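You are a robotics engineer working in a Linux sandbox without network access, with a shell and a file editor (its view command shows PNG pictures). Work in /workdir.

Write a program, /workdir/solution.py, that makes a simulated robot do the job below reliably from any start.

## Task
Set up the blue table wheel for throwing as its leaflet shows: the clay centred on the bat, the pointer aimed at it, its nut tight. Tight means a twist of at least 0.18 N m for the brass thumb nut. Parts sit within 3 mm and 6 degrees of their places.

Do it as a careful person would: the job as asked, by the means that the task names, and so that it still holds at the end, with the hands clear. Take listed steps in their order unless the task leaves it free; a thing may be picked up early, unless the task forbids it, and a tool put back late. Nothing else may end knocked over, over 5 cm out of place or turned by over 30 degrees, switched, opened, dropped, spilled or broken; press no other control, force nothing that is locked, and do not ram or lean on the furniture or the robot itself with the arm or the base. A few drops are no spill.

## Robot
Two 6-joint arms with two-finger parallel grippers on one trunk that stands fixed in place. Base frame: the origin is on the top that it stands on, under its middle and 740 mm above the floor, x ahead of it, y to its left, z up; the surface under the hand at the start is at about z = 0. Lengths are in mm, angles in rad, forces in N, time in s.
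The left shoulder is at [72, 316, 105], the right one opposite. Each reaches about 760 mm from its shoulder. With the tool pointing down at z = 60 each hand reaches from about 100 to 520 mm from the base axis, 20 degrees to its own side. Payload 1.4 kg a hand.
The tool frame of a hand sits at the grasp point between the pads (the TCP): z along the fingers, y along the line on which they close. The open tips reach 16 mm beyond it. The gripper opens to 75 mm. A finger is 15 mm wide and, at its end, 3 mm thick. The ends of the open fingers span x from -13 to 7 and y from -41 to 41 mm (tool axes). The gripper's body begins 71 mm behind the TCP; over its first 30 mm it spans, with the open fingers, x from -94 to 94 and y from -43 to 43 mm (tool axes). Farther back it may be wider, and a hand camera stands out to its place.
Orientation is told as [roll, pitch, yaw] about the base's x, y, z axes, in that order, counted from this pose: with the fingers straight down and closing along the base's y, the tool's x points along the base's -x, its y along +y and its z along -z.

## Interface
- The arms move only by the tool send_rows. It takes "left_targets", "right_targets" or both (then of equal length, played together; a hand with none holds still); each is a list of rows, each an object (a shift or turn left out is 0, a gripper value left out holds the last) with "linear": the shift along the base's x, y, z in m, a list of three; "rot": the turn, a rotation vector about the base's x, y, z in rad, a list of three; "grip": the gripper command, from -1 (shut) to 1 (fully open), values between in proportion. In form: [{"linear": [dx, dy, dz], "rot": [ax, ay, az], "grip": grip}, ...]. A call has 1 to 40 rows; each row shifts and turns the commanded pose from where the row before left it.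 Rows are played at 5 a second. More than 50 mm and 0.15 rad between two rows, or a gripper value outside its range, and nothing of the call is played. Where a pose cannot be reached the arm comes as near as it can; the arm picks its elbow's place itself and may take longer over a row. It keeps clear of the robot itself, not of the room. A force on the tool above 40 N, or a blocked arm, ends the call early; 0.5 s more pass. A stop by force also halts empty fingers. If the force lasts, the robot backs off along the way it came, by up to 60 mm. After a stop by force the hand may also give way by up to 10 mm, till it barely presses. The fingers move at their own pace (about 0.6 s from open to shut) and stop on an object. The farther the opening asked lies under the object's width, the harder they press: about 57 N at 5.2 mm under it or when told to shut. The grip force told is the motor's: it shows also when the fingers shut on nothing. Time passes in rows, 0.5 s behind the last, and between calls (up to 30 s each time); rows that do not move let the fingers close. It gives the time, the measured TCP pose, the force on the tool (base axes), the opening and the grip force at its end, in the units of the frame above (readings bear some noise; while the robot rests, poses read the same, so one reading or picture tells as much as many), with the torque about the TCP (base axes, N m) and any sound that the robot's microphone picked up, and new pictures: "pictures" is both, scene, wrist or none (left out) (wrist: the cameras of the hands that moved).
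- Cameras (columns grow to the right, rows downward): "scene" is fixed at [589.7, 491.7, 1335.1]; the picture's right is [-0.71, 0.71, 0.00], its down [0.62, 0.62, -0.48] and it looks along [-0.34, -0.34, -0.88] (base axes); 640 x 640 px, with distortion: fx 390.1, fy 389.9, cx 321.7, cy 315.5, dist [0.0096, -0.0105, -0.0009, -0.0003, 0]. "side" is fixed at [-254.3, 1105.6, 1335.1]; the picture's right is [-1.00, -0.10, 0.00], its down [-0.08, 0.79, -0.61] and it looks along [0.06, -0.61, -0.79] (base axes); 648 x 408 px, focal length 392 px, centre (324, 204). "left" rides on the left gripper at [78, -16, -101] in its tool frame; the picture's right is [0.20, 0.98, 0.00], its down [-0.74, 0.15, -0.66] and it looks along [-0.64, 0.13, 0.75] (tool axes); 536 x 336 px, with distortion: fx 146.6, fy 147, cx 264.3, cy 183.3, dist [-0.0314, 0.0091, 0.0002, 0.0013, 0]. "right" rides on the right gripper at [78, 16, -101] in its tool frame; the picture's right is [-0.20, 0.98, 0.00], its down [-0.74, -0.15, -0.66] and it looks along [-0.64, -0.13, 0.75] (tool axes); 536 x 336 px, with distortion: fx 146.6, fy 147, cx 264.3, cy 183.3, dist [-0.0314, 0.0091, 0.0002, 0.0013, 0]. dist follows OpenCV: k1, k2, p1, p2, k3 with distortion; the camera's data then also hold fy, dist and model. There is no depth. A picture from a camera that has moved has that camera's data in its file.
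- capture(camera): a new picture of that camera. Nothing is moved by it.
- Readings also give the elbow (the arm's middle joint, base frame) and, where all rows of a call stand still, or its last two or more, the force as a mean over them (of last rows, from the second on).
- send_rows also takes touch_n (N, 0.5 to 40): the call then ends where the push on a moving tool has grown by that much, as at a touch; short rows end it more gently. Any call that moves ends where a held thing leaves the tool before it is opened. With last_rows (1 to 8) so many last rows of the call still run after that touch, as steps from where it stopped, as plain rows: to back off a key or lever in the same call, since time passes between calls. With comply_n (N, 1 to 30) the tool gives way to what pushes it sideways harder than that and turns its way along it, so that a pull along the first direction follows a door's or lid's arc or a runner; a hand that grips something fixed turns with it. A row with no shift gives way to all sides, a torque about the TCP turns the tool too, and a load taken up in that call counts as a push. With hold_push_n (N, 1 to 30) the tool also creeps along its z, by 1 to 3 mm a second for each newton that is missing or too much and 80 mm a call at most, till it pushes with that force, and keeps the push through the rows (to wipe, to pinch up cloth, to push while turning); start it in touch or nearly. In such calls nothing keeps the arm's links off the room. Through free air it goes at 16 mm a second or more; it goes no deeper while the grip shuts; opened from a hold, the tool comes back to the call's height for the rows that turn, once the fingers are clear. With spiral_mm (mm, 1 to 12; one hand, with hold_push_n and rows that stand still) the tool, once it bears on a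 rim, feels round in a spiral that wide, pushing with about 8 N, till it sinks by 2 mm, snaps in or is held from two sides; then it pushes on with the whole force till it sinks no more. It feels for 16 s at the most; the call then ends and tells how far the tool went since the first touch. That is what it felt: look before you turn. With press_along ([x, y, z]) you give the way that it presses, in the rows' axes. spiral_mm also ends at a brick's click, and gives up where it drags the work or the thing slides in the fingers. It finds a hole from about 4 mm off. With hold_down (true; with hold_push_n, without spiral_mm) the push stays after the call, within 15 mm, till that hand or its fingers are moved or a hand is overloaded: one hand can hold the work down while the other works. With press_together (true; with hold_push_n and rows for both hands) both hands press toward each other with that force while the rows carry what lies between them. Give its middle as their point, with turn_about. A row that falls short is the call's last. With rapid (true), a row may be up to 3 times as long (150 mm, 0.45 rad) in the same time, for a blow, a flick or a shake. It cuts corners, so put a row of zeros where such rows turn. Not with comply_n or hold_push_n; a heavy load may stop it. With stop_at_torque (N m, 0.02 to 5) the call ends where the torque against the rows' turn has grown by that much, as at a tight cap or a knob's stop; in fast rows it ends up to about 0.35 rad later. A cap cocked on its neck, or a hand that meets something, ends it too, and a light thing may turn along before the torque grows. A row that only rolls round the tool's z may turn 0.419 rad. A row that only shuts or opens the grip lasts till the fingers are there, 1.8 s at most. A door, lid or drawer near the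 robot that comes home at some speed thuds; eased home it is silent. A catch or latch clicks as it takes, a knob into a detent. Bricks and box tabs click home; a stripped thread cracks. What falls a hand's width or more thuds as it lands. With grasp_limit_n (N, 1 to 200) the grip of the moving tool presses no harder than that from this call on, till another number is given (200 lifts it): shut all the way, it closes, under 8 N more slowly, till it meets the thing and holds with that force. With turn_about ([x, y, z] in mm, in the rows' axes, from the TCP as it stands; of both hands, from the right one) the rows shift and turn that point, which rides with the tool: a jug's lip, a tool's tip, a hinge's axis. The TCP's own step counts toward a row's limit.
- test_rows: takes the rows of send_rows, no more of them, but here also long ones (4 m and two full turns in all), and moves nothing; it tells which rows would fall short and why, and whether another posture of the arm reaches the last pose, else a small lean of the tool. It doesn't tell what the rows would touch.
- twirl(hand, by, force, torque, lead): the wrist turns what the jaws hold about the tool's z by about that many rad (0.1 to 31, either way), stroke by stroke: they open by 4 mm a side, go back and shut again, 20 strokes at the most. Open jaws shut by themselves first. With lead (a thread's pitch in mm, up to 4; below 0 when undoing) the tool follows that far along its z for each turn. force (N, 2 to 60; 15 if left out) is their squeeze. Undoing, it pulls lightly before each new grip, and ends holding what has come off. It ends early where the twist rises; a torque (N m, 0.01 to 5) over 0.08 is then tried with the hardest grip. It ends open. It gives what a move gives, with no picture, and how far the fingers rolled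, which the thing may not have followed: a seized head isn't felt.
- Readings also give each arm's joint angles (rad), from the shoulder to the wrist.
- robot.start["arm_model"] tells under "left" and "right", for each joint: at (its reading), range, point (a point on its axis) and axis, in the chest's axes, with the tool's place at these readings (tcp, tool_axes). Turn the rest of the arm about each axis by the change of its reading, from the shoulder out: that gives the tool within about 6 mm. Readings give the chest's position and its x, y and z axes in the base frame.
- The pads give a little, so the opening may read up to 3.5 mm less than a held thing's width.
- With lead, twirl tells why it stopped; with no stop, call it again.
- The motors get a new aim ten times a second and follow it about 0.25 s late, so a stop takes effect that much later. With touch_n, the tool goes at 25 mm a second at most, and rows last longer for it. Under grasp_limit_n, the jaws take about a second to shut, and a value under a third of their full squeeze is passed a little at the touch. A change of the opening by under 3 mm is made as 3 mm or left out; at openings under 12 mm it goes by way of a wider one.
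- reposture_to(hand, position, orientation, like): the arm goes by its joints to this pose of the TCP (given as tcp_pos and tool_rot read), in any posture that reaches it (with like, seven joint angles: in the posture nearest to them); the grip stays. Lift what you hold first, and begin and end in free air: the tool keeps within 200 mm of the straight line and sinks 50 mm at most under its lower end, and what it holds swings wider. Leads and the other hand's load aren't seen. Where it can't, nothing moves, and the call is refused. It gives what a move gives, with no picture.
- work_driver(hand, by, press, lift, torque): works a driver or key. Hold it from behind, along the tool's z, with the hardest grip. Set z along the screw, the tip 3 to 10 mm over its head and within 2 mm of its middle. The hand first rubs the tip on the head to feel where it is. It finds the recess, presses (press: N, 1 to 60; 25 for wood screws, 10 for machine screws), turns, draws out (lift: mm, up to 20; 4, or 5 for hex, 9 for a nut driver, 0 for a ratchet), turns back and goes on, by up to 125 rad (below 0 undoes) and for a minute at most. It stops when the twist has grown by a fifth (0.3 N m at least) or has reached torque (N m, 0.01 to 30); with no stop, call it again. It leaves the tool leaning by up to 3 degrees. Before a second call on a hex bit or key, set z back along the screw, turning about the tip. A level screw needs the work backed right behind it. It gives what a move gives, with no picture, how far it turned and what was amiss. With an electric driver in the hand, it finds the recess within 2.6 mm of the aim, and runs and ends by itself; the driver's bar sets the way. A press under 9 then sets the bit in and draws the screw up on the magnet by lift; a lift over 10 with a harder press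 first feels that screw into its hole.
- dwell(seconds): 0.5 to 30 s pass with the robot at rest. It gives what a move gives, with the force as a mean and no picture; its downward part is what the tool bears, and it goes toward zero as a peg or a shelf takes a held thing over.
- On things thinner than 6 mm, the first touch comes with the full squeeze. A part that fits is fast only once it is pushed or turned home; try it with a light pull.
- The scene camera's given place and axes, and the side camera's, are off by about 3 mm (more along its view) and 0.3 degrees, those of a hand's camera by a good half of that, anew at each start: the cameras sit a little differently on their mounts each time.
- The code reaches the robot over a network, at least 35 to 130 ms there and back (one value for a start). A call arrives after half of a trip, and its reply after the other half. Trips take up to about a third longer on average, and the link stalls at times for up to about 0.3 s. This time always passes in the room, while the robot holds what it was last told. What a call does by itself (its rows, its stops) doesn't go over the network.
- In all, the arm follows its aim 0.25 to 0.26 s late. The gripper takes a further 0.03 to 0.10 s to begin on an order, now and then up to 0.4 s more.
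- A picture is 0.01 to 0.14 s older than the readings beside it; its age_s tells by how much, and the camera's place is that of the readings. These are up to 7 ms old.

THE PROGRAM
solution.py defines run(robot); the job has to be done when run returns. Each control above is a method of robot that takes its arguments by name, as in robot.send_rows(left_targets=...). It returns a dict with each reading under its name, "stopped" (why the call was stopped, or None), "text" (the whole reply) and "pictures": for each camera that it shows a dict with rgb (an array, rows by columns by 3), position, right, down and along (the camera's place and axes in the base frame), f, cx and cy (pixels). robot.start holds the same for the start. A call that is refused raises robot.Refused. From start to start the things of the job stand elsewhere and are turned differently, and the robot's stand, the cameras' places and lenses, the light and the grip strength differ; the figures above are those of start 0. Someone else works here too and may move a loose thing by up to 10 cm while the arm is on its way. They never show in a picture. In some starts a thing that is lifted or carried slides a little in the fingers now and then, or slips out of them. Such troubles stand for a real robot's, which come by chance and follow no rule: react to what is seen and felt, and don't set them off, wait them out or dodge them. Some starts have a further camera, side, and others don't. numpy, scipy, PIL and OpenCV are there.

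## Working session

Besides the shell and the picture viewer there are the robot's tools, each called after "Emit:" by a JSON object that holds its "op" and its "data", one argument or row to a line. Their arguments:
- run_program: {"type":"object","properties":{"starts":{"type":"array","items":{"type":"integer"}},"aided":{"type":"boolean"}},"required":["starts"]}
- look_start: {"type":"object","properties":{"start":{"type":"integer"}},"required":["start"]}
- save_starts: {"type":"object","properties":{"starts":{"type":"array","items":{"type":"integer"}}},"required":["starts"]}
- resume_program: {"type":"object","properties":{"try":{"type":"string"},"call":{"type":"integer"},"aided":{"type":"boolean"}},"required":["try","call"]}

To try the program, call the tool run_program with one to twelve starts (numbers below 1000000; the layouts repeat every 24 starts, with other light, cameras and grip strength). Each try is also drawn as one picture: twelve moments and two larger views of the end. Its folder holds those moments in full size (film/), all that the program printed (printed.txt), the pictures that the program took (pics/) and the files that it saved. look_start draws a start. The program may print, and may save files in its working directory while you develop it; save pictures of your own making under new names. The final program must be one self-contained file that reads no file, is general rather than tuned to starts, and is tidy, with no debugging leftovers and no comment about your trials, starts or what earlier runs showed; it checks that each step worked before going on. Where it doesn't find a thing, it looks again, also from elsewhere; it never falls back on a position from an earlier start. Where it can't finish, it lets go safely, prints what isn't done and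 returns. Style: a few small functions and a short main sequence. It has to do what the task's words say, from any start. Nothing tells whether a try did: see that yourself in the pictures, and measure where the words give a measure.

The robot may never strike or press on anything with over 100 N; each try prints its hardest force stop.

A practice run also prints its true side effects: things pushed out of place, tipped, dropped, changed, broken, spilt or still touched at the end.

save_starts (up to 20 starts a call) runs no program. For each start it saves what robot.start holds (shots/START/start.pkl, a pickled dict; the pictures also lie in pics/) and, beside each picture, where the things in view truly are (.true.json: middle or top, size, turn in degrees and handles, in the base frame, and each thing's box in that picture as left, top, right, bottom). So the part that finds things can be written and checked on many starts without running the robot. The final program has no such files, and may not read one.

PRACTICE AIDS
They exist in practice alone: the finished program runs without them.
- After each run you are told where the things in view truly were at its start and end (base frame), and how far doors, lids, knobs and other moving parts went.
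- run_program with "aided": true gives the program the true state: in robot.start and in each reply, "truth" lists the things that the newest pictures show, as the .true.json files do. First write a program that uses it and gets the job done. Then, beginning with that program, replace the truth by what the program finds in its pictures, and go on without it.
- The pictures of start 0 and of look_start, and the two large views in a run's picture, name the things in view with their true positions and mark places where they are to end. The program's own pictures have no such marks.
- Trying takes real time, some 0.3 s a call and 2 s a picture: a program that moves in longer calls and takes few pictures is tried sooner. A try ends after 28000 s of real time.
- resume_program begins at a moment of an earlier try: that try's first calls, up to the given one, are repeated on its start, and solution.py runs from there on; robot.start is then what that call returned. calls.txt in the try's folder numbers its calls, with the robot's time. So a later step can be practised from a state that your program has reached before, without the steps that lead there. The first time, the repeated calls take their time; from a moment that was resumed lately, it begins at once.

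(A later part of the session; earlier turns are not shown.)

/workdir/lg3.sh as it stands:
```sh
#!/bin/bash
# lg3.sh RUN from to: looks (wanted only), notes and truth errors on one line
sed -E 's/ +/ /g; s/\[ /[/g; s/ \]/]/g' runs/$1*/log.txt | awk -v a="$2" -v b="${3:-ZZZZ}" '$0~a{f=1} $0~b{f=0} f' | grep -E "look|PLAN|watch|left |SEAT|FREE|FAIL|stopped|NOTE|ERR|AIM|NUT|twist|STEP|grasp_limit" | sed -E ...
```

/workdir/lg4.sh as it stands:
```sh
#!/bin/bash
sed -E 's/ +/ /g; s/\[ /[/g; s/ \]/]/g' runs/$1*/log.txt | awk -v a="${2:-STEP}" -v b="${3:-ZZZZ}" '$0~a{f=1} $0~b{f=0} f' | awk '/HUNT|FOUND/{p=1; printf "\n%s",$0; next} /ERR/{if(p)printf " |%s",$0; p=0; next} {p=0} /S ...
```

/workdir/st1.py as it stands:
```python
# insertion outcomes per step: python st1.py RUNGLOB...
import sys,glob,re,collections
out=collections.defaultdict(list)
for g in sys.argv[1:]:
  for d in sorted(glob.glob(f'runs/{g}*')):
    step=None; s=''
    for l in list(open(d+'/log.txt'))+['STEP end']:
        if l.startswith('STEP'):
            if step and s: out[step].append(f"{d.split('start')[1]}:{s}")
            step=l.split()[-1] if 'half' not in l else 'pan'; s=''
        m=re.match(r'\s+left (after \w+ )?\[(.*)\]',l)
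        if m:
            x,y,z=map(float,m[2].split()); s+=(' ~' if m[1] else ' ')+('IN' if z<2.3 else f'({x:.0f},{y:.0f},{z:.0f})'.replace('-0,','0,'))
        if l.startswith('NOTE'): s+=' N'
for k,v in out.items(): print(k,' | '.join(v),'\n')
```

Emit:
{"op": "run_program", "data": {
  "starts": [90,92,77,96,97,111],
  "aided": true
}}

```text
start 90: the program ran to its end; ended at 1358 s after 734 calls; force stops 0; side effects: none; picture: runs/035_start90/film.png
truly, at the start (base frame, mm): splash pan half middle [321.0, 343.0, 20.0], turned -2.0 degrees; splash pan half middle [357.0, 495.0, 20.0], turned -3.0 degrees; aluminium head middle [313.0, -101.0, 10.0], turned -98.0 degrees; small red bat middle [498.0, -102.0, 33.0], turned -90.0 degrees; stiff clay ball middle [152.0, -203.0, 22.0], turned -108.0 degrees; bat pin middle [363.0, -268.0, 29.0], turned -96.0 degrees; bat pin middle [407.0, -272.0, 29.0], turned -96.0 degrees; gauge post middle [457.0, -277.0, 72.0], turned -96.0 degrees; gauge pointer middle [552.0, 283.0, 8.0], turned -103.0 degrees; brass thumb nut middle [650.0, -221.0, 7.0], turned -111.0 degrees; pin rack middle [412.0, -273.0, 15.0], turned -96.0 degrees; blue bar die middle [416.0, -370.0, 5.0], turned -90.0 degrees; red strap die middle [338.0, -370.0, 5.0], turned -90.0 degrees; white piston middle [495.0, -370.0, 19.0], turned -90.0 degrees; table wheel middle [380.0, 130.0, 56.0], turned -90.0 degrees; banded barrel middle [360.0, -460.0, 37.0], turned -90.0 degrees
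truly, at the end (base frame, mm): splash pan half middle [319.0, 129.0, 86.0], turned 90.0 degrees; splash pan half middle [441.0, 131.0, 86.0], turned -90.0 degrees; aluminium head middle [380.0, 130.0, 104.0], turned -91.0 degrees; small red bat middle [381.0, 131.0, 119.0], turned -91.0 degrees; stiff clay ball middle [380.0, 130.0, 145.0], turned 46.0 degrees; bat pin middle [380.0, 73.0, 113.0], turned -62.0 degrees; gauge post middle [482.0, 29.0, 134.0], turned -46.0 degrees; gauge pointer middle [450.0, 61.0, 183.0], turned -46.0 degrees; brass thumb nut middle [481.0, 30.0, 198.0], turned -90.0 degrees; banded barrel middle [360.0, -460.0, 37.0], turned -90.0 degrees; die ring middle [265.0, -460.0, 7.0], turned -90.0 degrees; red strap die middle [338.0, -370.0, 5.0], turned -90.0 degrees; yellow coil die middle [260.0, -370.0, 5.0], turned -90.0 degrees; blue bar die middle [416.0, -370.0, 5.0], turned -90.0 degrees; clay slug middle [475.0, -455.0, 24.0], turned -90.0 degrees; pin rack middle [412.0, -273.0, 15.0], turned -96.0 degrees

start 92: the program ran to its end; ended at 1149 s after 659 calls; force stops 0; side effects: none; picture: runs/035_start92/film.png
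truly, at the start (base frame, mm): splash pan half middle [344.0, 340.0, 20.0], turned -1.0 degrees; splash pan half middle [341.0, 493.0, 20.0], turned -2.0 degrees; aluminium head middle [307.0, -99.0, 10.0], turned -78.0 degrees; small red bat middle [498.0, -102.0, 33.0], turned -90.0 degrees; stiff clay ball middle [248.0, -247.0, 22.0], turned -76.0 degrees; bat pin middle [360.0, -263.0, 29.0], turned -88.0 degrees; bat pin middle [405.0, -262.0, 29.0], turned -88.0 degrees; gauge post middle [455.0, -260.0, 72.0], turned -88.0 degrees; gauge pointer middle [551.0, 281.0, 8.0], turned -99.0 degrees; brass thumb nut middle [517.0, -264.0, 7.0], turned -66.0 degrees; pin rack middle [410.0, -262.0, 15.0], turned -88.0 degrees; blue bar die middle [416.0, -370.0, 5.0], turned -90.0 degrees; red strap die middle [338.0, -370.0, 5.0], turned -90.0 degrees; white piston middle [495.0, -370.0, 19.0], turned -90.0 degrees; table wheel middle [380.0, 130.0, 56.0], turned -90.0 degrees; banded barrel middle [360.0, -460.0, 37.0], turned -90.0 degrees
truly, at the end (base frame, mm): splash pan half middle [318.0, 129.0, 86.0], turned 90.0 degrees; splash pan half middle [440.0, 131.0, 86.0], turned -90.0 degrees; aluminium head middle [380.0, 130.0, 104.0], turned -91.0 degrees; small red bat middle [381.0, 131.0, 119.0], turned -91.0 degrees; stiff clay ball middle [381.0, 130.0, 145.0], turned -49.0 degrees; bat pin middle [380.0, 73.0, 113.0], turned -61.0 degrees; gauge post middle [482.0, 29.0, 134.0], turned -43.0 degrees; gauge pointer middle [449.0, 60.0, 183.0], turned -45.0 degrees; brass thumb nut middle [481.0, 29.0, 198.0], turned -130.0 degrees; banded barrel middle [360.0, -460.0, 37.0], turned -90.0 degrees; red strap die middle [338.0, -370.0, 5.0], turned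 -90.0 degrees; die ring middle [265.0, -460.0, 7.0], turned -90.0 degrees; yellow coil die middle [260.0, -370.0, 5.0], turned -90.0 degrees; blue bar die middle [416.0, -370.0, 5.0], turned -90.0 degrees; clay slug middle [475.0, -455.0, 24.0], turned -90.0 degrees; pin rack middle [410.0, -262.0, 15.0], turned -88.0 degrees

start 77: the program ran to its end; ended at 1120 s after 647 calls; force stops 0; side effects: none; picture: runs/035_start77/film.png
truly, at the start (base frame, mm): splash pan half middle [391.0, 334.0, 20.0], turned -1.0 degrees; splash pan half middle [384.0, 488.0, 20.0], turned 3.0 degrees; aluminium head middle [282.0, -92.0, 10.0], turned -94.0 degrees; small red bat middle [495.0, -101.0, 33.0], turned -86.0 degrees; stiff clay ball middle [145.0, -181.0, 22.0], turned -106.0 degrees; bat pin middle [338.0, -233.0, 29.0], turned -95.0 degrees; bat pin middle [383.0, -237.0, 29.0], turned -95.0 degrees; gauge post middle [433.0, -241.0, 72.0], turned -95.0 degrees; gauge pointer middle [568.0, 395.0, 8.0], turned -90.0 degrees; brass thumb nut middle [646.0, -128.0, 7.0], turned -81.0 degrees; pin rack middle [388.0, -237.0, 15.0], turned -95.0 degrees; blue bar die middle [416.0, -370.0, 5.0], turned -90.0 degrees; red strap die middle [338.0, -370.0, 5.0], turned -90.0 degrees; white piston middle [495.0, -370.0, 19.0], turned -90.0 degrees; banded barrel middle [360.0, -460.0, 37.0], turned -90.0 degrees; table wheel middle [380.0, 130.0, 56.0], turned -90.0 degrees
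truly, at the end (base frame, mm): splash pan half middle [318.0, 129.0, 86.0], turned 90.0 degrees; splash pan half middle [440.0, 131.0, 86.0], turned -90.0 degrees; aluminium head middle [380.0, 130.0, 104.0], turned -90.0 degrees; small red bat middle [381.0, 131.0, 119.0], turned -90.0 degrees; stiff clay ball middle [381.0, 131.0, 145.0], turned -52.0 degrees; bat pin middle [381.0, 73.0, 113.0], turned -61.0 degrees; gauge post middle [482.0, 29.0, 134.0], turned -46.0 degrees; gauge pointer middle [450.0, 60.0, 183.0], turned -45.0 degrees; brass thumb nut middle [481.0, 29.0, 198.0], turned -133.0 degrees; banded barrel middle [360.0, -460.0, 37.0], turned -90.0 degrees; red strap die middle [338.0, -370.0, 5.0], turned -90.0 degrees; die ring middle [265.0, -460.0, 7.0], turned -90.0 degrees; yellow coil die middle [260.0, -370.0, 5.0], turned -90.0 degrees; blue bar die middle [416.0, -370.0, 5.0], turned -90.0 degrees; clay slug middle [475.0, -455.0, 24.0], turned -90.0 degrees; white piston middle [495.0, -370.0, 19.0], turned -90.0 degrees

start 96: the program ran to its end; ended at 1323 s after 652 calls; force stops 0; side effects: none; picture: runs/035_start96/film.png
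truly, at the start (base frame, mm): splash pan half middle [353.0, 448.0, 20.0], turned 0.0 degrees; splash pan half middle [371.0, 597.0, 20.0], turned -5.0 degrees; aluminium head middle [253.0, -2.0, 10.0], turned -90.0 degrees; small red bat middle [487.0, 1.0, 33.0], turned -95.0 degrees; stiff clay ball middle [177.0, -139.0, 22.0], turned -86.0 degrees; bat pin middle [353.0, -144.0, 29.0], turned -92.0 degrees; bat pin middle [398.0, -146.0, 29.0], turned -92.0 degrees; gauge post middle [448.0, -148.0, 72.0], turned -92.0 degrees; gauge pointer middle [557.0, 488.0, 8.0], turned -95.0 degrees; brass thumb nut middle [407.0, -208.0, 7.0], turned -108.0 degrees; banded barrel middle [360.0, -360.0, 37.0], turned -90.0 degrees; blue bar die middle [416.0, -270.0, 5.0], turned -90.0 degrees; red strap die middle [338.0, -270.0, 5.0], turned -90.0 degrees; clay slug middle [475.0, -355.0, 24.0], turned -90.0 degrees; white piston middle [495.0, -270.0, 19.0], turned -90.0 degrees; pin rack middle [403.0, -146.0, 15.0], turned -92.0 degrees
truly, at the end (base frame, mm): splash pan half middle [318.0, 230.0, 86.0], turned 90.0 degrees; splash pan half middle [440.0, 230.0, 86.0], turned -90.0 degrees; aluminium head middle [380.0, 230.0, 104.0], turned -90.0 degrees; small red bat middle [379.0, 229.0, 119.0], turned -90.0 degrees; stiff clay ball middle [379.0, 228.0, 145.0], turned 41.0 degrees; bat pin middle [380.0, 171.0, 113.0], turned -107.0 degrees; gauge post middle [482.0, 128.0, 134.0], turned -40.0 degrees; gauge pointer middle [451.0, 160.0, 183.0], turned -46.0 degrees; brass thumb nut middle [482.0, 128.0, 198.0], turned -79.0 degrees; banded barrel middle [360.0, -360.0, 37.0], turned -90.0 degrees; die ring middle [265.0, -360.0, 7.0], turned -90.0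 degrees; clay slug middle [475.0, -355.0, 24.0], turned -90.0 degrees; red strap die middle [338.0, -270.0, 5.0], turned -90.0 degrees; table wheel middle [380.0, 230.0, 56.0], turned -90.0 degrees; yellow coil die middle [260.0, -270.0, 5.0], turned -90.0 degrees; blue bar die middle [416.0, -270.0, 5.0], turned -90.0 degrees

start 97: the program ran to its end; ended at 1063 s after 590 calls; force stops 0; side effects: none; picture: runs/035_start97/film.png
truly, at the start (base frame, mm): splash pan half middle [375.0, 437.0, 20.0], turned -1.0 degrees; splash pan half middle [373.0, 587.0, 20.0], turned -4.0 degrees; aluminium head middle [315.0, -14.0, 10.0], turned -92.0 degrees; small red bat middle [491.0, -3.0, 33.0], turned -92.0 degrees; stiff clay ball middle [221.0, -149.0, 22.0], turned -119.0 degrees; bat pin middle [362.0, -183.0, 29.0], turned -75.0 degrees; bat pin middle [405.0, -171.0, 29.0], turned -75.0 degrees; gauge post middle [453.0, -158.0, 72.0], turned -75.0 degrees; gauge pointer middle [538.0, 434.0, 8.0], turned -89.0 degrees; brass thumb nut middle [630.0, -73.0, 7.0], turned -105.0 degrees; table wheel middle [380.0, 230.0, 56.0], turned -90.0 degrees; banded barrel middle [360.0, -360.0, 37.0], turned -90.0 degrees; blue bar die middle [416.0, -270.0, 5.0], turned -90.0 degrees; red strap die middle [338.0, -270.0, 5.0], turned -90.0 degrees; clay slug middle [475.0, -355.0, 24.0], turned -90.0 degrees; white piston middle [495.0, -270.0, 19.0], turned -90.0 degrees
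truly, at the end (base frame, mm): splash pan half middle [319.0, 229.0, 86.0], turned 90.0 degrees; splash pan half middle [441.0, 230.0, 86.0], turned -90.0 degrees; aluminium head middle [380.0, 230.0, 104.0], turned -90.0 degrees; small red bat middle [380.0, 230.0, 119.0], turned -90.0 degrees; stiff clay ball middle [380.0, 230.0, 145.0], turned -110.0 degrees; bat pin middle [381.0, 172.0, 113.0], turned -62.0 degrees; gauge post middle [482.0, 128.0, 134.0], turned -40.0 degrees; gauge pointer middle [451.0, 160.0, 183.0], turned -46.0 degrees; brass thumb nut middle [482.0, 128.0, 198.0], turned -153.0 degrees; banded barrel middle [360.0, -360.0, 37.0], turned -90.0 degrees; die ring middle [265.0, -360.0, 7.0], turned -90.0 degrees; clay slug middle [475.0, -355.0, 24.0], turned -90.0 degrees; red strap die middle [338.0, -270.0, 5.0], turned -90.0 degrees; table wheel middle [380.0, 230.0, 56.0], turned -90.0 degrees; yellow coil die middle [260.0, -270.0, 5.0], turned -90.0 degrees; blue bar die middle [416.0, -270.0, 5.0], turned -90.0 degrees

start 111: the program ran to its end; ended at 1247 s after 671 calls; force stops 1, the hardest at 58 N; side effects: none; picture: runs/035_start111/film.png
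truly, at the start (base frame, mm): splash pan half middle [311.0, 638.0, 20.0], turned 2.0 degrees; splash pan half middle [338.0, 794.0, 20.0], turned -3.0 degrees; aluminium head middle [298.0, 190.0, 10.0], turned -92.0 degrees; small red bat middle [482.0, 199.0, 33.0], turned -99.0 degrees; stiff clay ball middle [269.0, 36.0, 22.0], turned -124.0 degrees; bat pin middle [361.0, 66.0, 29.0], turned -95.0 degrees; bat pin middle [406.0, 62.0, 29.0], turned -95.0 degrees; gauge post middle [456.0, 58.0, 72.0], turned -95.0 degrees; gauge pointer middle [546.0, 676.0, 8.0], turned -94.0 degrees; brass thumb nut middle [425.0, -6.0, 7.0], turned -86.0 degrees; table wheel middle [380.0, 430.0, 56.0], turned -90.0 degrees; banded barrel middle [360.0, -160.0, 37.0], turned -90.0 degrees; bat rest middle [482.0, 199.0, 14.0], turned -99.0 degrees; clay slug middle [475.0, -155.0, 24.0], turned -90.0 degrees; green yoke middle [430.0, -475.0, 6.0], turned 0.0 degrees; die ring middle [265.0, -160.0, 7.0], turned -90.0 degrees
truly, at the end (base frame, mm): splash pan half middle [319.0, 429.0, 86.0], turned 90.0 degrees; splash pan half middle [441.0, 430.0, 86.0], turned -91.0 degrees; aluminium head middle [380.0, 430.0, 104.0], turned 90.0 degrees; small red bat middle [381.0, 430.0, 119.0], turned -91.0 degrees; stiff clay ball middle [383.0, 431.0, 145.0], turned -121.0 degrees; bat pin middle [380.0, 372.0, 113.0], turned -76.0 degrees; gauge post middle [482.0, 329.0, 134.0], turned -44.0 degrees; gauge pointer middle [451.0, 360.0, 183.0], turned -46.0 degrees; brass thumb nut middle [482.0, 329.0, 198.0], turned -104.0 degrees; table wheel middle [380.0, 430.0, 56.0], turned -90.0 degrees; green yoke middle [430.0, -475.0, 6.0], turned 0.0 degrees; screw block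 middle [430.0, -555.0, 18.0], turned -90.0 degrees; catch board middle [300.0, -585.0, 15.0], turned -90.0 degrees; banded barrel middle [360.0, -160.0, 37.0], turned -90.0 degrees; bat rest middle [482.0, 199.0, 14.0], turned -99.0 degrees; die ring middle [265.0, -160.0, 7.0], turned -90.0 degrees
```

```bash
cd /workdir; python st1.py 035 | fold -w 250; for s in 90 92 77 96 97 111; do echo == $s; ./lg4.sh 035_start$s | grep -v '^PLAN\|^STEP' | cut -c1-200; done; grep -h "force" runs/035_start111/log.txt | cut -c1-300 | head; ./lg3.sh 035_start111 "STEP clay" "STEP post"
```

```text
pan 111: (0,1,16) ~(2,0,8) IN | 111: IN | 77: IN | 77: IN | 90: (3,-1,17) IN | 90: (0,-1,5) IN | 92: IN | 92: IN | 96: IN | 96: IN | 97: IN | 97: IN 

head 111: IN | 77: IN | 90: (-1,-1,7) IN | 92: IN | 96: IN | 97: IN 

pin 111: IN | 111: IN | 77: (-1,-1,13) ~(-1,-2,13) (1,0,8) IN | 77: IN | 90: IN | 90: IN | 92: IN | 92: IN | 96: IN | 96: IN | 97: IN | 97: IN 

bat 111: IN | 77: IN IN | 90: IN | 92: IN | 96: IN | 97: IN 

clay 111: IN N IN N IN | 77: IN N IN | 90: N N N N IN N IN | 92: IN N IN | 96: N N N N IN | 97: IN 

post 111: IN | 77: IN | 90: (5,5,31) IN | 92: (0,-1,29) IN | 96: (1,0,29) IN | 97: IN 

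pointer 111: IN N N IN IN | 77: IN IN | 90: (1,0,5) IN | 92: IN IN | 96: (-1,-11,14) (0,1,4) IN | 97: IN IN 

nut 111: IN | 77: IN | 90: IN N IN | 92: IN IN | 96: IN | 97: IN IN 

== 90

NOTE the ball is not where it was
 HUNT ball 3 [160. -198. 0.] 50 -> 0.73 [161.5 -198.2 -0. 0. -0.1 128.6] 9s | ERR ball [0.7 2.8 -0. 0. 0.]
 HUNT ball 5 [161. -198. 0.] 8 -> 0.76 [159.8 -200.8 -0.6 0.1 0.1 -95.2] 8s | ERR ball [-1.1 0.3 -0.8 0.1 0.]
 FOUND ball [159.8 -200.8 -0.6 0.1 0.1 -95.2] | ERR ball [-1.1 0.3 -0.8 0.1 0.]
NOTE off its seat [-222.48 -338.1 -124.77 -0.17 0.22 -5.81] -124.8
NOTE the ball is not where it was
 HUNT ball 3 [160. -201. 0.] 50 -> 0.76 [159. -204.1 0. 0. -0. -82.5] 7s | ERR ball [-1.8 -2.8 -0.1 0.1 0.]
 HUNT ball 5 [159. -204. 0.] 8 -> 0.76 [159.7 -201.6 -0.9 0. 0. -150.] 9s | ERR ball [-1.3 -0.4 -1. 0.1 0.]
 FOUND ball [159.7 -201.6 -0.9 0. 0. -150.] | ERR ball [-1.3 -0.4 -1. 0.1 0.]
NOTE off its seat [-222.55 -338.87 -125.06 -0.21 0.22 -0.68] -125.0
NOTE off its seat [5.4 0.78 -0.18 -1. 0.86 0.19] -0.2
NOTE off its seat [0.13 -0.18 3.72 0.05 -0.09 0.05] 3.7
== 92

NOTE off its seat [-2.11 -0.24 -1.12 0.15 -0.97 0.05] -1.1
== 77

NOTE off its seat [-2.19 0.07 -0.9 0.24 -1.07 -0.05] -0.9
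== 96

NOTE the ball slipped out of the fingers
 HUNT ball 3 [301. -39. 0.] 50 -> 0.78 [266.7 -69.7 -0.1 -0. 0. 148.1] 8s | ERR ball [-0.9 -0.7 0.2 0.1 0.]
 HUNT ball 5 [267. -70. 0.] 8 -> 0.68 [266.5 -68.9 -0. 0.1 -0. -149.6] 9s | ERR ball [-1. 0.1 0.2 0. 0.]
 FOUND ball [266.5 -68.9 -0. 0.1 -0. -149.6] | ERR ball [-1. 0.1 0.2 0. 0.]
NOTE off its seat [-112.29 -297.03 -123.1 0.04 0.09 0.97] -123.1
NOTE the ball is not where it was
 HUNT ball 3 [267. -69. 0.] 50 -> 0.76 [266.5 -70.4 0.1 -0. -0. 9.2] 7s | ERR ball [-0.9 -1.5 0.3 0. 0.]
 HUNT ball 5 [266. -70. 0.] 8 -> 0.71 [265.7 -71.4 0.1 -0. -0. 64.8] 9s | ERR ball [-1.7 -2.5 0.5 0.1 0.]
 FOUND ball [265.7 -71.4 0.1 -0. -0. 64.8] | ERR ball [-1.7 -2.5 0.5 0.1 0.]
NOTE off its seat [-112.75 -299.84 -122.69 -0.03 0.25 5.24] -122.7
== 97

== 111

NOTE off its seat [1.86 0.89 -0.24 0.84 -0.09 -0.23] -0.2
NOTE off its seat [1.78 0. 0. 0.67 -0.12 -0.01] 0.0
NOTE the pointer slipped out of the fingers
 HUNT pointer 3 [415. 646. 0.] 50 -> 0.76 [447.4 607.1 0.8 -0. -0. 86.7] 22s | ERR pointer [-2.3 0.5 0.1 0.1 0.]
 HUNT pointer 5 [450. 651. 0.] 8 -> 0.73 [449.2 606.7 -0.1 0. -0.2 86.2] 25s | ERR pointer [-0.6 -0.1 -0.8 0.1 0.]
 FOUND pointer [449.2 606.7 -0.1 0. -0.2 86.2] | ERR pointer [-0.6 -0.1 -0.8 0.1 0.]
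NOTE off its seat [-43.71 279.35 -176.44 0.41 -0.71 -48.57] -176.5
12 t27.7 r n18  at [ 332.1 -226.6  192. ] want [-103.2  207.5   87.7] lag [  62.1 -136.6  -50.3] F [-1.   2.1  5.9] M [-0.14, -0.19, 0.05] w 74.8 0.1 stopped in row 10 (right hand): the force on the tool passed its limit at 58 N (the readings are from after the stop); the commanded pose is now the m
46 t90.7 l n13 {'touch_n': np.int64(5)} at [268.5 427.6 119.3] want [ -0.4  -0.3 -24.9] lag [ 0.2  1.6 19.8] F [-1.  -0.5  0.8] M [0.11, 0.07, 0.0] w 4.6 57.4 stopped in row 5 (left hand): the force on the tool changed by as much as was asked; the commanded pose now lies on the row's line, as far al
51 t101.7 l n7 {'touch_n': np.int64(7)} at [270.3 428.7 105.4] want [ -2.   -1.8 -13.5] lag [1.7 2.6 5.6] F [-1.4 -0.3  1.4] M [-0.17, -0.05, -0.22] w 4.6 57.1 stopped in row 7 (left hand): the force on the tool changed by as much as was asked; the commanded pose now lies on the row's line, as far a
79 t143.7 l n12 {'touch_n': np.int64(5)} at [446.6 532.1  98.8] want [ -0.2   0.2 -23.2] lag [-0.4  0.9  3.4] F [-0.5 -1.4 -0.7] M [0.03, -0.02, 0.02] w 3.9 57.0 stopped in row 12 (left hand): the force on the tool changed by as much as was asked; the commanded pose now lies on the row's line, as fa
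109 t196.2 l n13 {'touch_n': np.int64(5)} at [389.3 426.7 125.7] want [ -0.3  -0.5 -25.7] lag [-0.   0.1  4.5] F [-0.8 -0.6 -0.4] M [-0.04, 0.02, -0.02] w 46.0 54.9 stopped in row 13 (left hand): the force on the tool changed by as much as was asked; the commanded pose now lies on the row's line, as
192 t314.8 l n9 {'touch_n': np.int64(5)} at [319.3 426.  132.7] want [ -0.2  -0.2 -16.7] lag [ 0.7 -0.1  2.5] F [ 0.6 -0.3  0.9] M [-0.06, -0.08, -0.03] w 16.3 56.9 stopped in row 9 (left hand): the force on the tool changed by as much as was asked; the commanded pose now lies on the row's line, as 
224 t374.4 l n3 {'touch_n': 3} at [389.  429.4 150.7] want [ 0.5 -0.4 -5.3] lag [1.3 0.9 0.3] F [-1.2 -0.4 -0.7] M [-0.02, -0.01, 0.0] w 49.5 5.5 stopped in row 3 (left hand): the force on the tool changed by as much as was asked; the commanded pose now lies on the row's line, as far along as the to
261 t437.9 l n3 {'touch_n': 3} at [388.2 428.5 151.9] want [ 0.  -0.1 -4.2] lag [0.2 0.3 0.6] F [-1.8 -0.3 -0.7] M [0.04, -0.01, 0.01] w 49.5 7.9 stopped in row 3 (left hand): the force on the tool changed by as much as was asked; the commanded pose now lies on the row's line, as far along as the to
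295 t499.5 l n3 {'touch_n': 3} at [389.3 428.5 152.4] want [ 0.4  0.2 -4.1] lag [0.2 0.1 1.1] F [0.6 0.9 3.1] M [0.02, -0.04, -0.02] w 49.7 10.0 stopped in row 3 (left hand): the force on the tool changed by as much as was asked; the commanded pose now lies on the row's line, as far along as the too
410 t763.6 l n2 {'touch_n': 3} at [321.3 228.4  20.9] want [-0.3 -0.7 -3.1] lag [0.4 0.2 1. ] F [-0.5  0.5  1.7] M [-0.05, 0.07, 0.0] w 21.4 56.7 stopped in row 2 (left hand): the force on the tool changed by as much as was asked; the commanded pose now lies on the row's line, as far along as the to

STEP clay
PLAN ball left 0.96 False [-3.2 0. 28.5 0. 160. 0.]
 look198 l BALL:0.67([0.4 -0.1 -0.1]1.4) rest:0.62 | ERR ball [-0.8 -0.2 1.3 0.1 0.]
 look200 l BALL:0.67 rest:0.60 | ERR ball [-0.8 -0.3 1.2 0.1 0.]
 look202 l BALL:0.68 rest:0.72 | ERR ball [-0.8 -0.4 1.1 0.1 0.]
 look206 l BALL:0.64 rest:0.61 | ERR ball [-0.8 -0.4 0.9 0.1 0.]
207 l {'grasp_limit_n': 6} w 49.5 5.8 ['stops so far: 1, the hardest at 58 N']
 look210 l BALL*:0.67 rest:0.56 | ERR ball [-1.4 -0.4 0.1 0.3 0.]
 watch right 1.62 [346.8 269.2 228.8 -70.5 91.9 49.4]
 look214 r WHEE:0.71 | ERR
 look215 l BALL*:0.77 BAT:0.81 rest:0.56 | ERR ball [-0.3 -0. 0.6 0.7 1.] bat [-0.1 0.4 -0.1 0.1 0.]
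 look216 r BAT:0.86 BALL:0.95 | ERR bat [-0.1 0.4 -0.1 0.1 0.] ball [-0.4 -0. 0.7 0.7 1.]
 look218 l BALL*:0.82 BAT:0.81 rest:0.57 | ERR ball [-0.6 0.1 -0.2 0.3 0.] bat [-0.1 0.3 -0.1 0.2 0.]
 look219 r BAT:0.86 BALL:0.64 | ERR bat [-0.1 0.3 -0.1 0.2 0.] ball [-0.7 0.1 -0.1 0.3 0.]
 look222 l BALL*:0.78 BAT:0.81 rest:0.53 | ERR ball [-0.3 -0.3 0.3 0.2 0.] bat [0.1 0.1 -0.1 0.2 0.]
 look223 r BAT:0.83 BALL:0.62 | ERR bat [0. 0.1 -0.1 0.2 0.] ball [-0.4 -0.3 0.3 0.2 0.]
224 l {'touch_n': 3} w 49.5 5.5 @ 3 (left hand): TOUCH
 look225 l BALL*:0.75 BAT:0.81 rest:0.55 | ERR ball [-0.8 0.2 0.5 0.2 0.] bat [0.1 0.2 -0.1 0.4 0.]
 look226 r BAT:0.83 BALL:0.84 | ERR bat [0. 0.2 -0.1 0.3 0.] ball [-0.8 0.2 0.5 0.3 0.]
 left [1.24 0.93 0.02]
 SEAT [1.24 0.93 0.02 0.11 -0.42 0.06]
 look229 l BALL:0.87([-1.6 -0.9 0.2]0.8) BAT:0.83 rest:0.54 | ERR ball [-0.5 -1.1 0.7 0.6 0.] bat [0. 0.2 -0.1 0.2 0.]
 look230 r BAT:0.88 BALL:0.87 | ERR bat [-0. 0.2 -0.1 0.3 0.] ball [-0.2 -1.1 0.2 0.6 0.]
 FREE [1.86 0.89 -0.24 0.84 -0.09 -0.23]
NOTE off its seat [1.86 0.89 -0.24 0.84 -0.09 -0.23] -0.2
PLAN ball left 0.96 False [-3.2 0. 28.5 0. 160. 0.]
 look234 l BALL:0.78 rest:0.55 | ERR ball [-0.2 -1.1 0.3 1.3 0.]
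 look237 l BALL:0.61 rest:0.55 | ERR ball [-0.2 -1.2 0.3 1.8 0.]
 look239 l BALL:0.76 rest:0.58 | ERR ball [-0.3 -1.2 0.3 2.1 0.]
 look242 l BALL:0.71 rest:0.58 | ERR ball [-0.2 -1.1 0.2 2. 0.]
243 l {'grasp_limit_n': 6} w 49.5 8.8 ['stops so far: 1, the hardest at 58 N']
 look246 l BALL*:0.72 rest:0.60 | ERR ball [-0.3 -0.5 -0.3 2.4 0.]
 watch right 1.63 [347.3 269.1 228.8 -70.5 91.9 49.4]
 look250 r WHEE:0.80 | ERR
 look251 l BALL*:0.78 BAT:0.79 rest:0.56 | ERR ball [-0.4 -0.7 0.9 0.2 2.] bat [0. 0.2 -0.1 0.3 0.]
 look252 r BAT:0.84 BALL:0.85 | ERR bat [0. 0.2 -0.1 0.3 0.] ball [-0.4 -0.8 1. 0.3 2.]
 look255 l BALL*:0.85 BAT:0.79 rest:0.51 | ERR ball [-0.4 -0.8 0.5 0.7 3.] bat [0. 0.2 -0.1 0.3 0.]
 look256 r BAT:0.84 BALL:0.56 | ERR bat [0. 0.2 -0.1 0.3 0.] ball [-0.3 -0.8 0.5 0.9 3.]
 look259 l BALL*:0.83 BAT:0.80 rest:0.54 | ERR ball [-0.8 -0.8 0.3 0.1 2.] bat [0.2 -0. -0.1 0.2 0.]
 look260 r BAT:0.83 BALL:0.46 | ERR bat [0.1 -0. -0.1 0.2 0.] ball [-0.8 -0.8 0.3 0.2 2.]
261 l {'touch_n': 3} w 49.5 7.9 @ 3 (left hand): TOUCH
 look262 l BALL*:0.77 BAT:0.82 rest:0.56 | ERR ball [-1. -1. 0.2 0.1 2.] bat [0.1 0.1 -0.1 0.3 0.]
 look263 r BAT:0.87 BALL:0.73 | ERR bat [0. 0.1 -0.1 0.3 0.] ball [-1.1 -1. 0.2 0.5 2.]
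 left [0.67 -0.22 0.73]
 SEAT [0.67 -0.22 0.73 0.07 0.39 -0.14]
 look266 l BALL:0.88([-1.8 0. 0.2]0.6) BAT:0.83 rest:0.53 | ERR ball [-0.2 -0.9 0.7 0.3 0.] bat [-0. 0.2 -0.1 0.3 0.]
 look267 r BAT:0.88 BALL:0.79 | ERR bat [-0. 0.2 -0.1 0.3 0.] ball [-0.2 -0.9 0.5 0.4 0.]
 FREE [1.78 0. 0. 0.67 -0.12 -0.01]
NOTE off its seat [1.78 0. 0. 0.67 -0.12 -0.01] 0.0
PLAN ball left 0.96 False [-3.2 0. 28.5 0. 160. 0.]
 look271 l BALL:0.76 rest:0.57 | ERR ball [-0.2 -1. 0.6 0.9 0.]
 look273 l BALL:0.74([-0.1 -0.1 0.]1.2) rest:0.56 | ERR ball [-0.2 -1. 0.6 1.3 0.]
 look276 l BALL:0.71 rest:0.61 | ERR ball [-0.2 -1.1 0.6 1.5 0.]
 look278 l BALL:0.63 rest:0.61 | ERR ball [-0.1 -1. 0.5 1.6 0.]
279 l {'grasp_limit_n': 6} w 49.7 9.4 ['stops so far: 1, the hardest at 58 N']
 look282 l BALL*:0.63 rest:0.61 | ERR ball [0.2 0.1 0. 1.8 0.]
 watch right 1.63 [347.5 269. 228.8 -70.5 91.9 49.4]
 look286 r WHEE:0.79 | ERR
 look287 l BALL*:0.76 BAT:0.81 rest:0.58 | ERR ball [-1. -0.5 0.5 0.2 2.] bat [0. 0.2 -0.1 0.3 0.]
 look288 r BAT:0.88 BALL:0.84 | ERR bat [0. 0.2 -0.1 0.3 0.] ball [-1.1 -0.5 0.6 0.4 2.]
 look290 l BALL*:0.79 BAT:0.81 rest:0.54 | ERR ball [-0.4 -1.1 0.1 0.4 2.] bat [0. 0.2 -0.1 0.3 0.]
 look291 r BAT:0.86 BALL:0.64 | ERR bat [0. 0.2 -0.1 0.3 0.] ball [-0.5 -1.1 0.2 0.3 2.]
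 look293 l BALL*:0.87 BAT:0.80 rest:0.53 | ERR ball [-1.2 -0.9 0.1 0.5 2.] bat [0.1 0.1 -0.1 0.4 0.]
 look294 r BAT:0.85 BALL:0.49 | ERR bat [0. 0.1 -0.1 0.3 0.] ball [-1.2 -0.9 0.1 0.5 2.]
295 l {'touch_n': 3} w 49.7 10.0 @ 3 (left hand): TOUCH
 look296 l BALL*:0.81 BAT:0.78 rest:0.54 | ERR ball [-0.5 -0.6 0.2 0.4 2.] bat [0. 0.2 -0.1 0.4 0.]
 look297 r BAT:0.85 BALL:0.80 | ERR bat [-0. 0.2 -0.1 0.4 0.] ball [-0.6 -0.6 0.3 0.6 2.]
 left [0.22 0.1 0.77]
 SEAT [0.22 0.1 0.77 -0.12 0.22 -0.03]
 look300 l BALL:0.82([-1.4 -0.4 0.1]0.7) BAT:0.84 rest:0.54 | ERR ball [-0.5 -0.6 0.7 0.4 0.] bat [0.1 0.2 -0.1 0.3 0.]
 look301 r BAT:0.85 BALL:0.79 | ERR bat [0. 0.1 -0.1 0.3 0.] ball [-0.5 -0.5 0.4 0.4 0.]
 FREE [1.42 0.41 -0.08 0.62 0.01 -0.47]
```

```bash
cd /workdir && head -40 runs/035_start111/log.txt | cut -c1-260; ls runs/035_start111/film | head -20
```

```text
1 t1.2 l n3  at [349.9 297.9 159.2] want [-50.    0.4  28. ] lag [ 2.1  0.1 -0.6] F [2.  0.7 0.8] M [-0.01, -0.02, -0.01] w 75.0 0.0  
2 t2.4 r n3  at [ 373.2 -297.4  154.6] want [-50.   -0.3  28. ] lag [24.8  0.8 -4.4] F [ 9.   1.4 -3.2] M [-0.16, 0.14, -0.23] w 75.0 0.0  
   route 1.0 242.0
3 t5.7 l n14  at [314.8 447.  242. ] want [-32.6 150.9  83. ] lag [-2.4 -1.5 -0.3] F [ 1.9 -0.2  0.4] M [-0.02, 0.01, 0.01] w 75.0 0.0  
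   look4 l [0. 0. 0. 0. 0. 0.] 
   route 1.0 242.0
5 t10.3 l n16  at [482.6 301.6 211.6] want [ 168.7 -147.   -32. ] lag [-0.9  1.6  1.6] F [-1.8  0.7 -1.4] M [0.02, -0.01, 0.01] w 75.0 0.1  
   look6 l [0. 0. 0. 0. 0. 0.] 
   route 1.0 242.0
7 t13.7 l n10  at [358.3 273.7 241.5] want [-126.8  -27.5   30.7] lag [ 2.5 -0.4 -0.8] F [0.7 0.4 1.1] M [0.01, -0.04, -0.01] w 75.0 0.2  
   look8 l [0. 0. 0. 0. 0. 0.] 
   route 1.0 242.0
9 t18.4 l n17  at [249.1  72.1 242. ] want [-107.4 -201.2    0.8] lag [-1.8 -0.4 -0.3] F [-0.8  1.  -2.5] M [0.01, 0.0, -0.01] w 75.0 0.0  
   look10 l [0. 0. 0. 0. 0. 0.] 
   route 1.0 242.0
11 t25.2 l n27  at [329.5 426.2 241.8] want [ 80.  353.4   0.3] lag [ 0.4  0.7 -0.5] F [0.4 0.1 0.7] M [0.01, 0.02, 0.03] w 75.0 0.0  
   route 1.0 242.0
12 t27.7 r n18  at [ 332.1 -226.6  192. ] want [-103.2  207.5   87.7] lag [  62.1 -136.6  -50.3] F [-1.   2.1  5.9] M [-0.14, -0.19, 0.05] w 74.8 0.1 stopped in row 10 (right hand): the force on the tool passed its limit at 58 N (the readings are from after th
   route 1.0 242.0
13 t30.9 r n13  at [272.5 -92.4 237.1] want [-62.1 136.6  50.3] lag [ 2.5 -2.4 -5.2] F [1.4 1.8 0.6] M [-0.08, 0.01, 0.0] w 75.0 0.1  ['stops so far: 1, the hardest at 58 N']
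   look14 r [0. 0. 0. 0. 0. 0.] 
   route 1.0 241.0
15 t34.8 r n13  at [ 378.  -241.8  242.3] want [ 105.9 -151.5    3.9] lag [-0.4  2.1  1.3] F [0.6 0.8 0.3] M [0.01, -0.01, 0.01] w 75.0 0.1  ['stops so far: 1, the hardest at 58 N']
   look16 r [0. 0. 0. 0. 0. 0.] 
      cand wheel [374. 413.   0.   0.   0.   0.] 0.7 0.8 4
      cand wheel [353. 410.   0.   0.   0.  10.] 0.69 0.8 4
      cand wheel [359. 389.   0.   0.   0.  10.] 0.68 0.8 4
      cand wheel [371. 434.   0.   0.   0.   0.] 0.67 0.8 3
      cand head [299. 191.   0.   0.   0.   0.] 0.82 0.95 3
      cand head [299. 191.   0.   0.   0. 170.] 0.82 0.94 3
      cand head [299. 191.   0.   0.   0.  20.] 0.77 0.95 3
      cand head [299. 191.   0.   0.   0. 150.] 0.77 0.78 3
      cand pan [332. 593.   0.   0.   0.   0.] 0.68 0.83 1
      cand pan [335. 596.   0.   0.   0.  30.] 0.59 0.83 1
      cand pan [311. 575.   0.   0.   0.   0.] 0.58 0.82 1
      cand pan [335. 596.   0.   0.   0. -30.] 0.55 0.79 2
      cand pan [362. 779.   0.   0.   0.  45.] 0.49 0.63 1
      cand pan [359. 785.   0.   0.   0. -75.] 0.48 0.39 2
      cand pan [344. 716.   0.   0.   0.   0.] 0.48 0.79 1
      cand pan [365. 707.   0.   0.   0.   0.] 0.46 0.79 1
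00_0s.png
01_51s.png
02_91s.png
03_134s.png
04_209s.png
05_293s.png
06_412s.png
07_575s.png
08_814s.png
09_953s.png
10_1116s.png
11_1247s.png
```

Emit:
{"op": "look_start", "data": {
  "start": 111
}}

```text
time: 0.0
left_tcp_pos: [397.8, 297.4, 131.8]
left_tool_rot: [-0.003, -0.002, 0.005]
left_contact_force: [0.2, -0.3, 0.1]
left_wrist_torque: [0.0, 0.0, 0.02]
left_grip_width: 75.0
left_finger_force: 0.1
left_joint angles: [0.003, 0.433, 0.0, 1.271, 1.438, 1.567, 0.009]
left_elbow: [190.8, 298.9, 345.0]
right_tcp_pos: [398.4, -298.0, 130.9]
right_tool_rot: [0.002, -0.002, -0.005]
right_contact_force: [-0.4, 0.0, -0.1]
right_wrist_torque: [-0.01, 0.02, -0.03]
right_grip_width: 75.0
right_finger_force: 0.1
right_joint angles: [0.003, 0.433, 0.0, 1.271, 1.435, 1.569, 0.009]
right_elbow: [191.1, -299.1, 345.0]
chest position: [-0.0, 0.1, 105.0]
chest axes: [[1.0, 0.0, 0.0], [0.0, 1.0, 0.0], [0.0, 0.0, 1.0]]
pictures: runs/036_start111/pics/000_scene.png, runs/036_start111/pics/000_right.png, runs/036_start111/pics/000_left.png, runs/036_start111/pics/000_side.png
```

```bash
cd /workdir && python -c "
import cv2,numpy as np
a=cv2.imread('runs/035_start111/pics/000_scene.png'); b=cv2.imread('runs/035_start111/pics/000_right.png'); c=cv2.imread('runs/035_start111/pics/000_side.png'); d=cv2.imread('runs/035_start111/film/00_0s.png')
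print(a.shape,b.shape,d.shape)
a=cv2.resize(a[130:450,40:360],None,fx=2.5,fy=2.5,interpolation=cv2.INTER_CUBIC); b=cv2.resize(b,None,fx=1.6,fy=1.6); im=np.zeros((800,800+b.shape[1],3),np.uint8); im[:,:800]=a; im[:b.shape[0],800:]=b; cv2.imwrite('v/l.png',im)"; ls runs/035_start111/pics | head; cat shots/15/pics/000_scene.true.json | head -c 3000
```

```text
(640, 640, 3) (336, 536, 3) (400, 640, 3)
000_left.json
000_left.png
000_right.json
000_right.png
000_scene.json
000_scene.png
000_side.json
000_side.png
005_left.json
005_left.png
{"time_s": 0.0, "things": [{"name": "splash pan half", "centre": [311.0, 638.0, 20.0], "size": [244.0, 121.0, 40.0], "yaw": 2.0, "tilt": 0, "foot_top_z": [0.0, 40.0], "handles": [[309.0, 695.0, 32.0]], "box": [439, 401, 490, 480]}, {"name": "splash pan half", "centre": [338.0, 794.0, 20.0], "size": [244.0, 121.0, 40.0], "yaw": -3.0, "tilt": 0, "foot_top_z": [0.0, 40.0], "handles": [[341.0, 851.0, 32.0]], "box": [490, 403, 542, 481]}, {"name": "aluminium head", "centre": [298.0, 190.0, 10.0], "size": [150.0, 150.0, 20.0], "yaw": -92.0, "tilt": 0, "foot_top_z": [0.0, 20.0], "handles": [[298.0, 190.0, 15.0]], "box": [301, 426, 349, 476]}, {"name": "small red bat", "centre": [482.0, 199.0, 33.0], "size": [156.0, 156.0, 9.0], "yaw": -99.0, "tilt": 0, "foot_top_z": [28.0, 37.0], "handles": [[413.0, 210.0, 33.0]], "box": [309, 485, 363, 543]}, {"name": "stiff clay ball", "centre": [269.0, 36.0, 22.0], "size": [52.0, 52.0, 44.0], "yaw": -124.0, "tilt": 0, "foot_top_z": [0.0, 44.0], "box": [267, 437, 284, 455]}, {"name": "bat pin", "centre": [361.0, 66.0, 29.0], "size": [12.0, 12.0, 22.0], "yaw": -95.0, "tilt": 0, "foot_top_z": [18.0, 40.0]}, {"name": "bat pin", "centre": [406.0, 62.0, 29.0], "size": [12.0, 12.0, 22.0], "yaw": -95.0, "tilt": 0, "foot_top_z":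 [18.0, 40.0]}, {"name": "gauge post", "centre": [456.0, 58.0, 72.0], "size": [12.0, 12.0, 136.0], "yaw": -95.0, "tilt": 0, "foot_top_z": [4.0, 140.0], "box": [282, 504, 289, 512]}, {"name": "gauge pointer", "centre": [546.0, 676.0, 8.0], "size": [111.0, 22.0, 15.0], "yaw": -94.0, "tilt": 0, "foot_top_z": [0.0, 15.0], "box": [480, 514, 519, 523]}, {"name": "brass thumb nut", "centre": [425.0, -6.0, 7.0], "size": [27.0, 27.0, 14.0], "yaw": -86.0, "tilt": 0, "foot_top_z": [0.0, 14.0], "box": [260, 496, 270, 506]}, {"name": "table wheel", "centre": [380.0, 430.0, 56.0], "size": [250.0, 250.0, 112.0], "yaw": -90.0, "tilt": 0, "foot_top_z": [0.0, 112.0], "box": [361, 420, 460, 515]}, {"name": "banded barrel", "centre": [360.0, -160.0, 37.0], "size": [55.0, 55.0, 73.0], "yaw": -90.0, "tilt": 0, "foot_top_z": [0.0, 73.0], "box": [199, 472, 223, 494]}, {"name": "bat rest", "centre": [482.0, 199.0, 14.0], "size": [84.0, 110.0, 28.0], "yaw": -99.0, "tilt": 0, "foot_top_z": [0.0, 28.0]}, {"name": "clay slug", "centre": [475.0, -155.0, 24.0], "size": [37.0, 37.0, 48.0], "yaw": -90.0, "tilt": 0, "foot_top_z": [0.0, 48.0], "box": [205, 517, 222, 532]}, {"name": "green yoke", "centre": [430.0, -475.0, 6.0], "size": [152.0, 30.0, 12.0], "yaw": 0.0, "tilt": 0, "foot_top_z": [0.0, 12.0], "box": [96, 520, 111, 552]}, {"name": "die ring", "centre": [265.0, -160.0, 7.0], "size": [58.0, 58.0, 13.0], "yaw": -90.0, "tilt": 0, "foot_top_z": [0.0, 13.0], "box": [203, 443, 223, 463]}]}
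```

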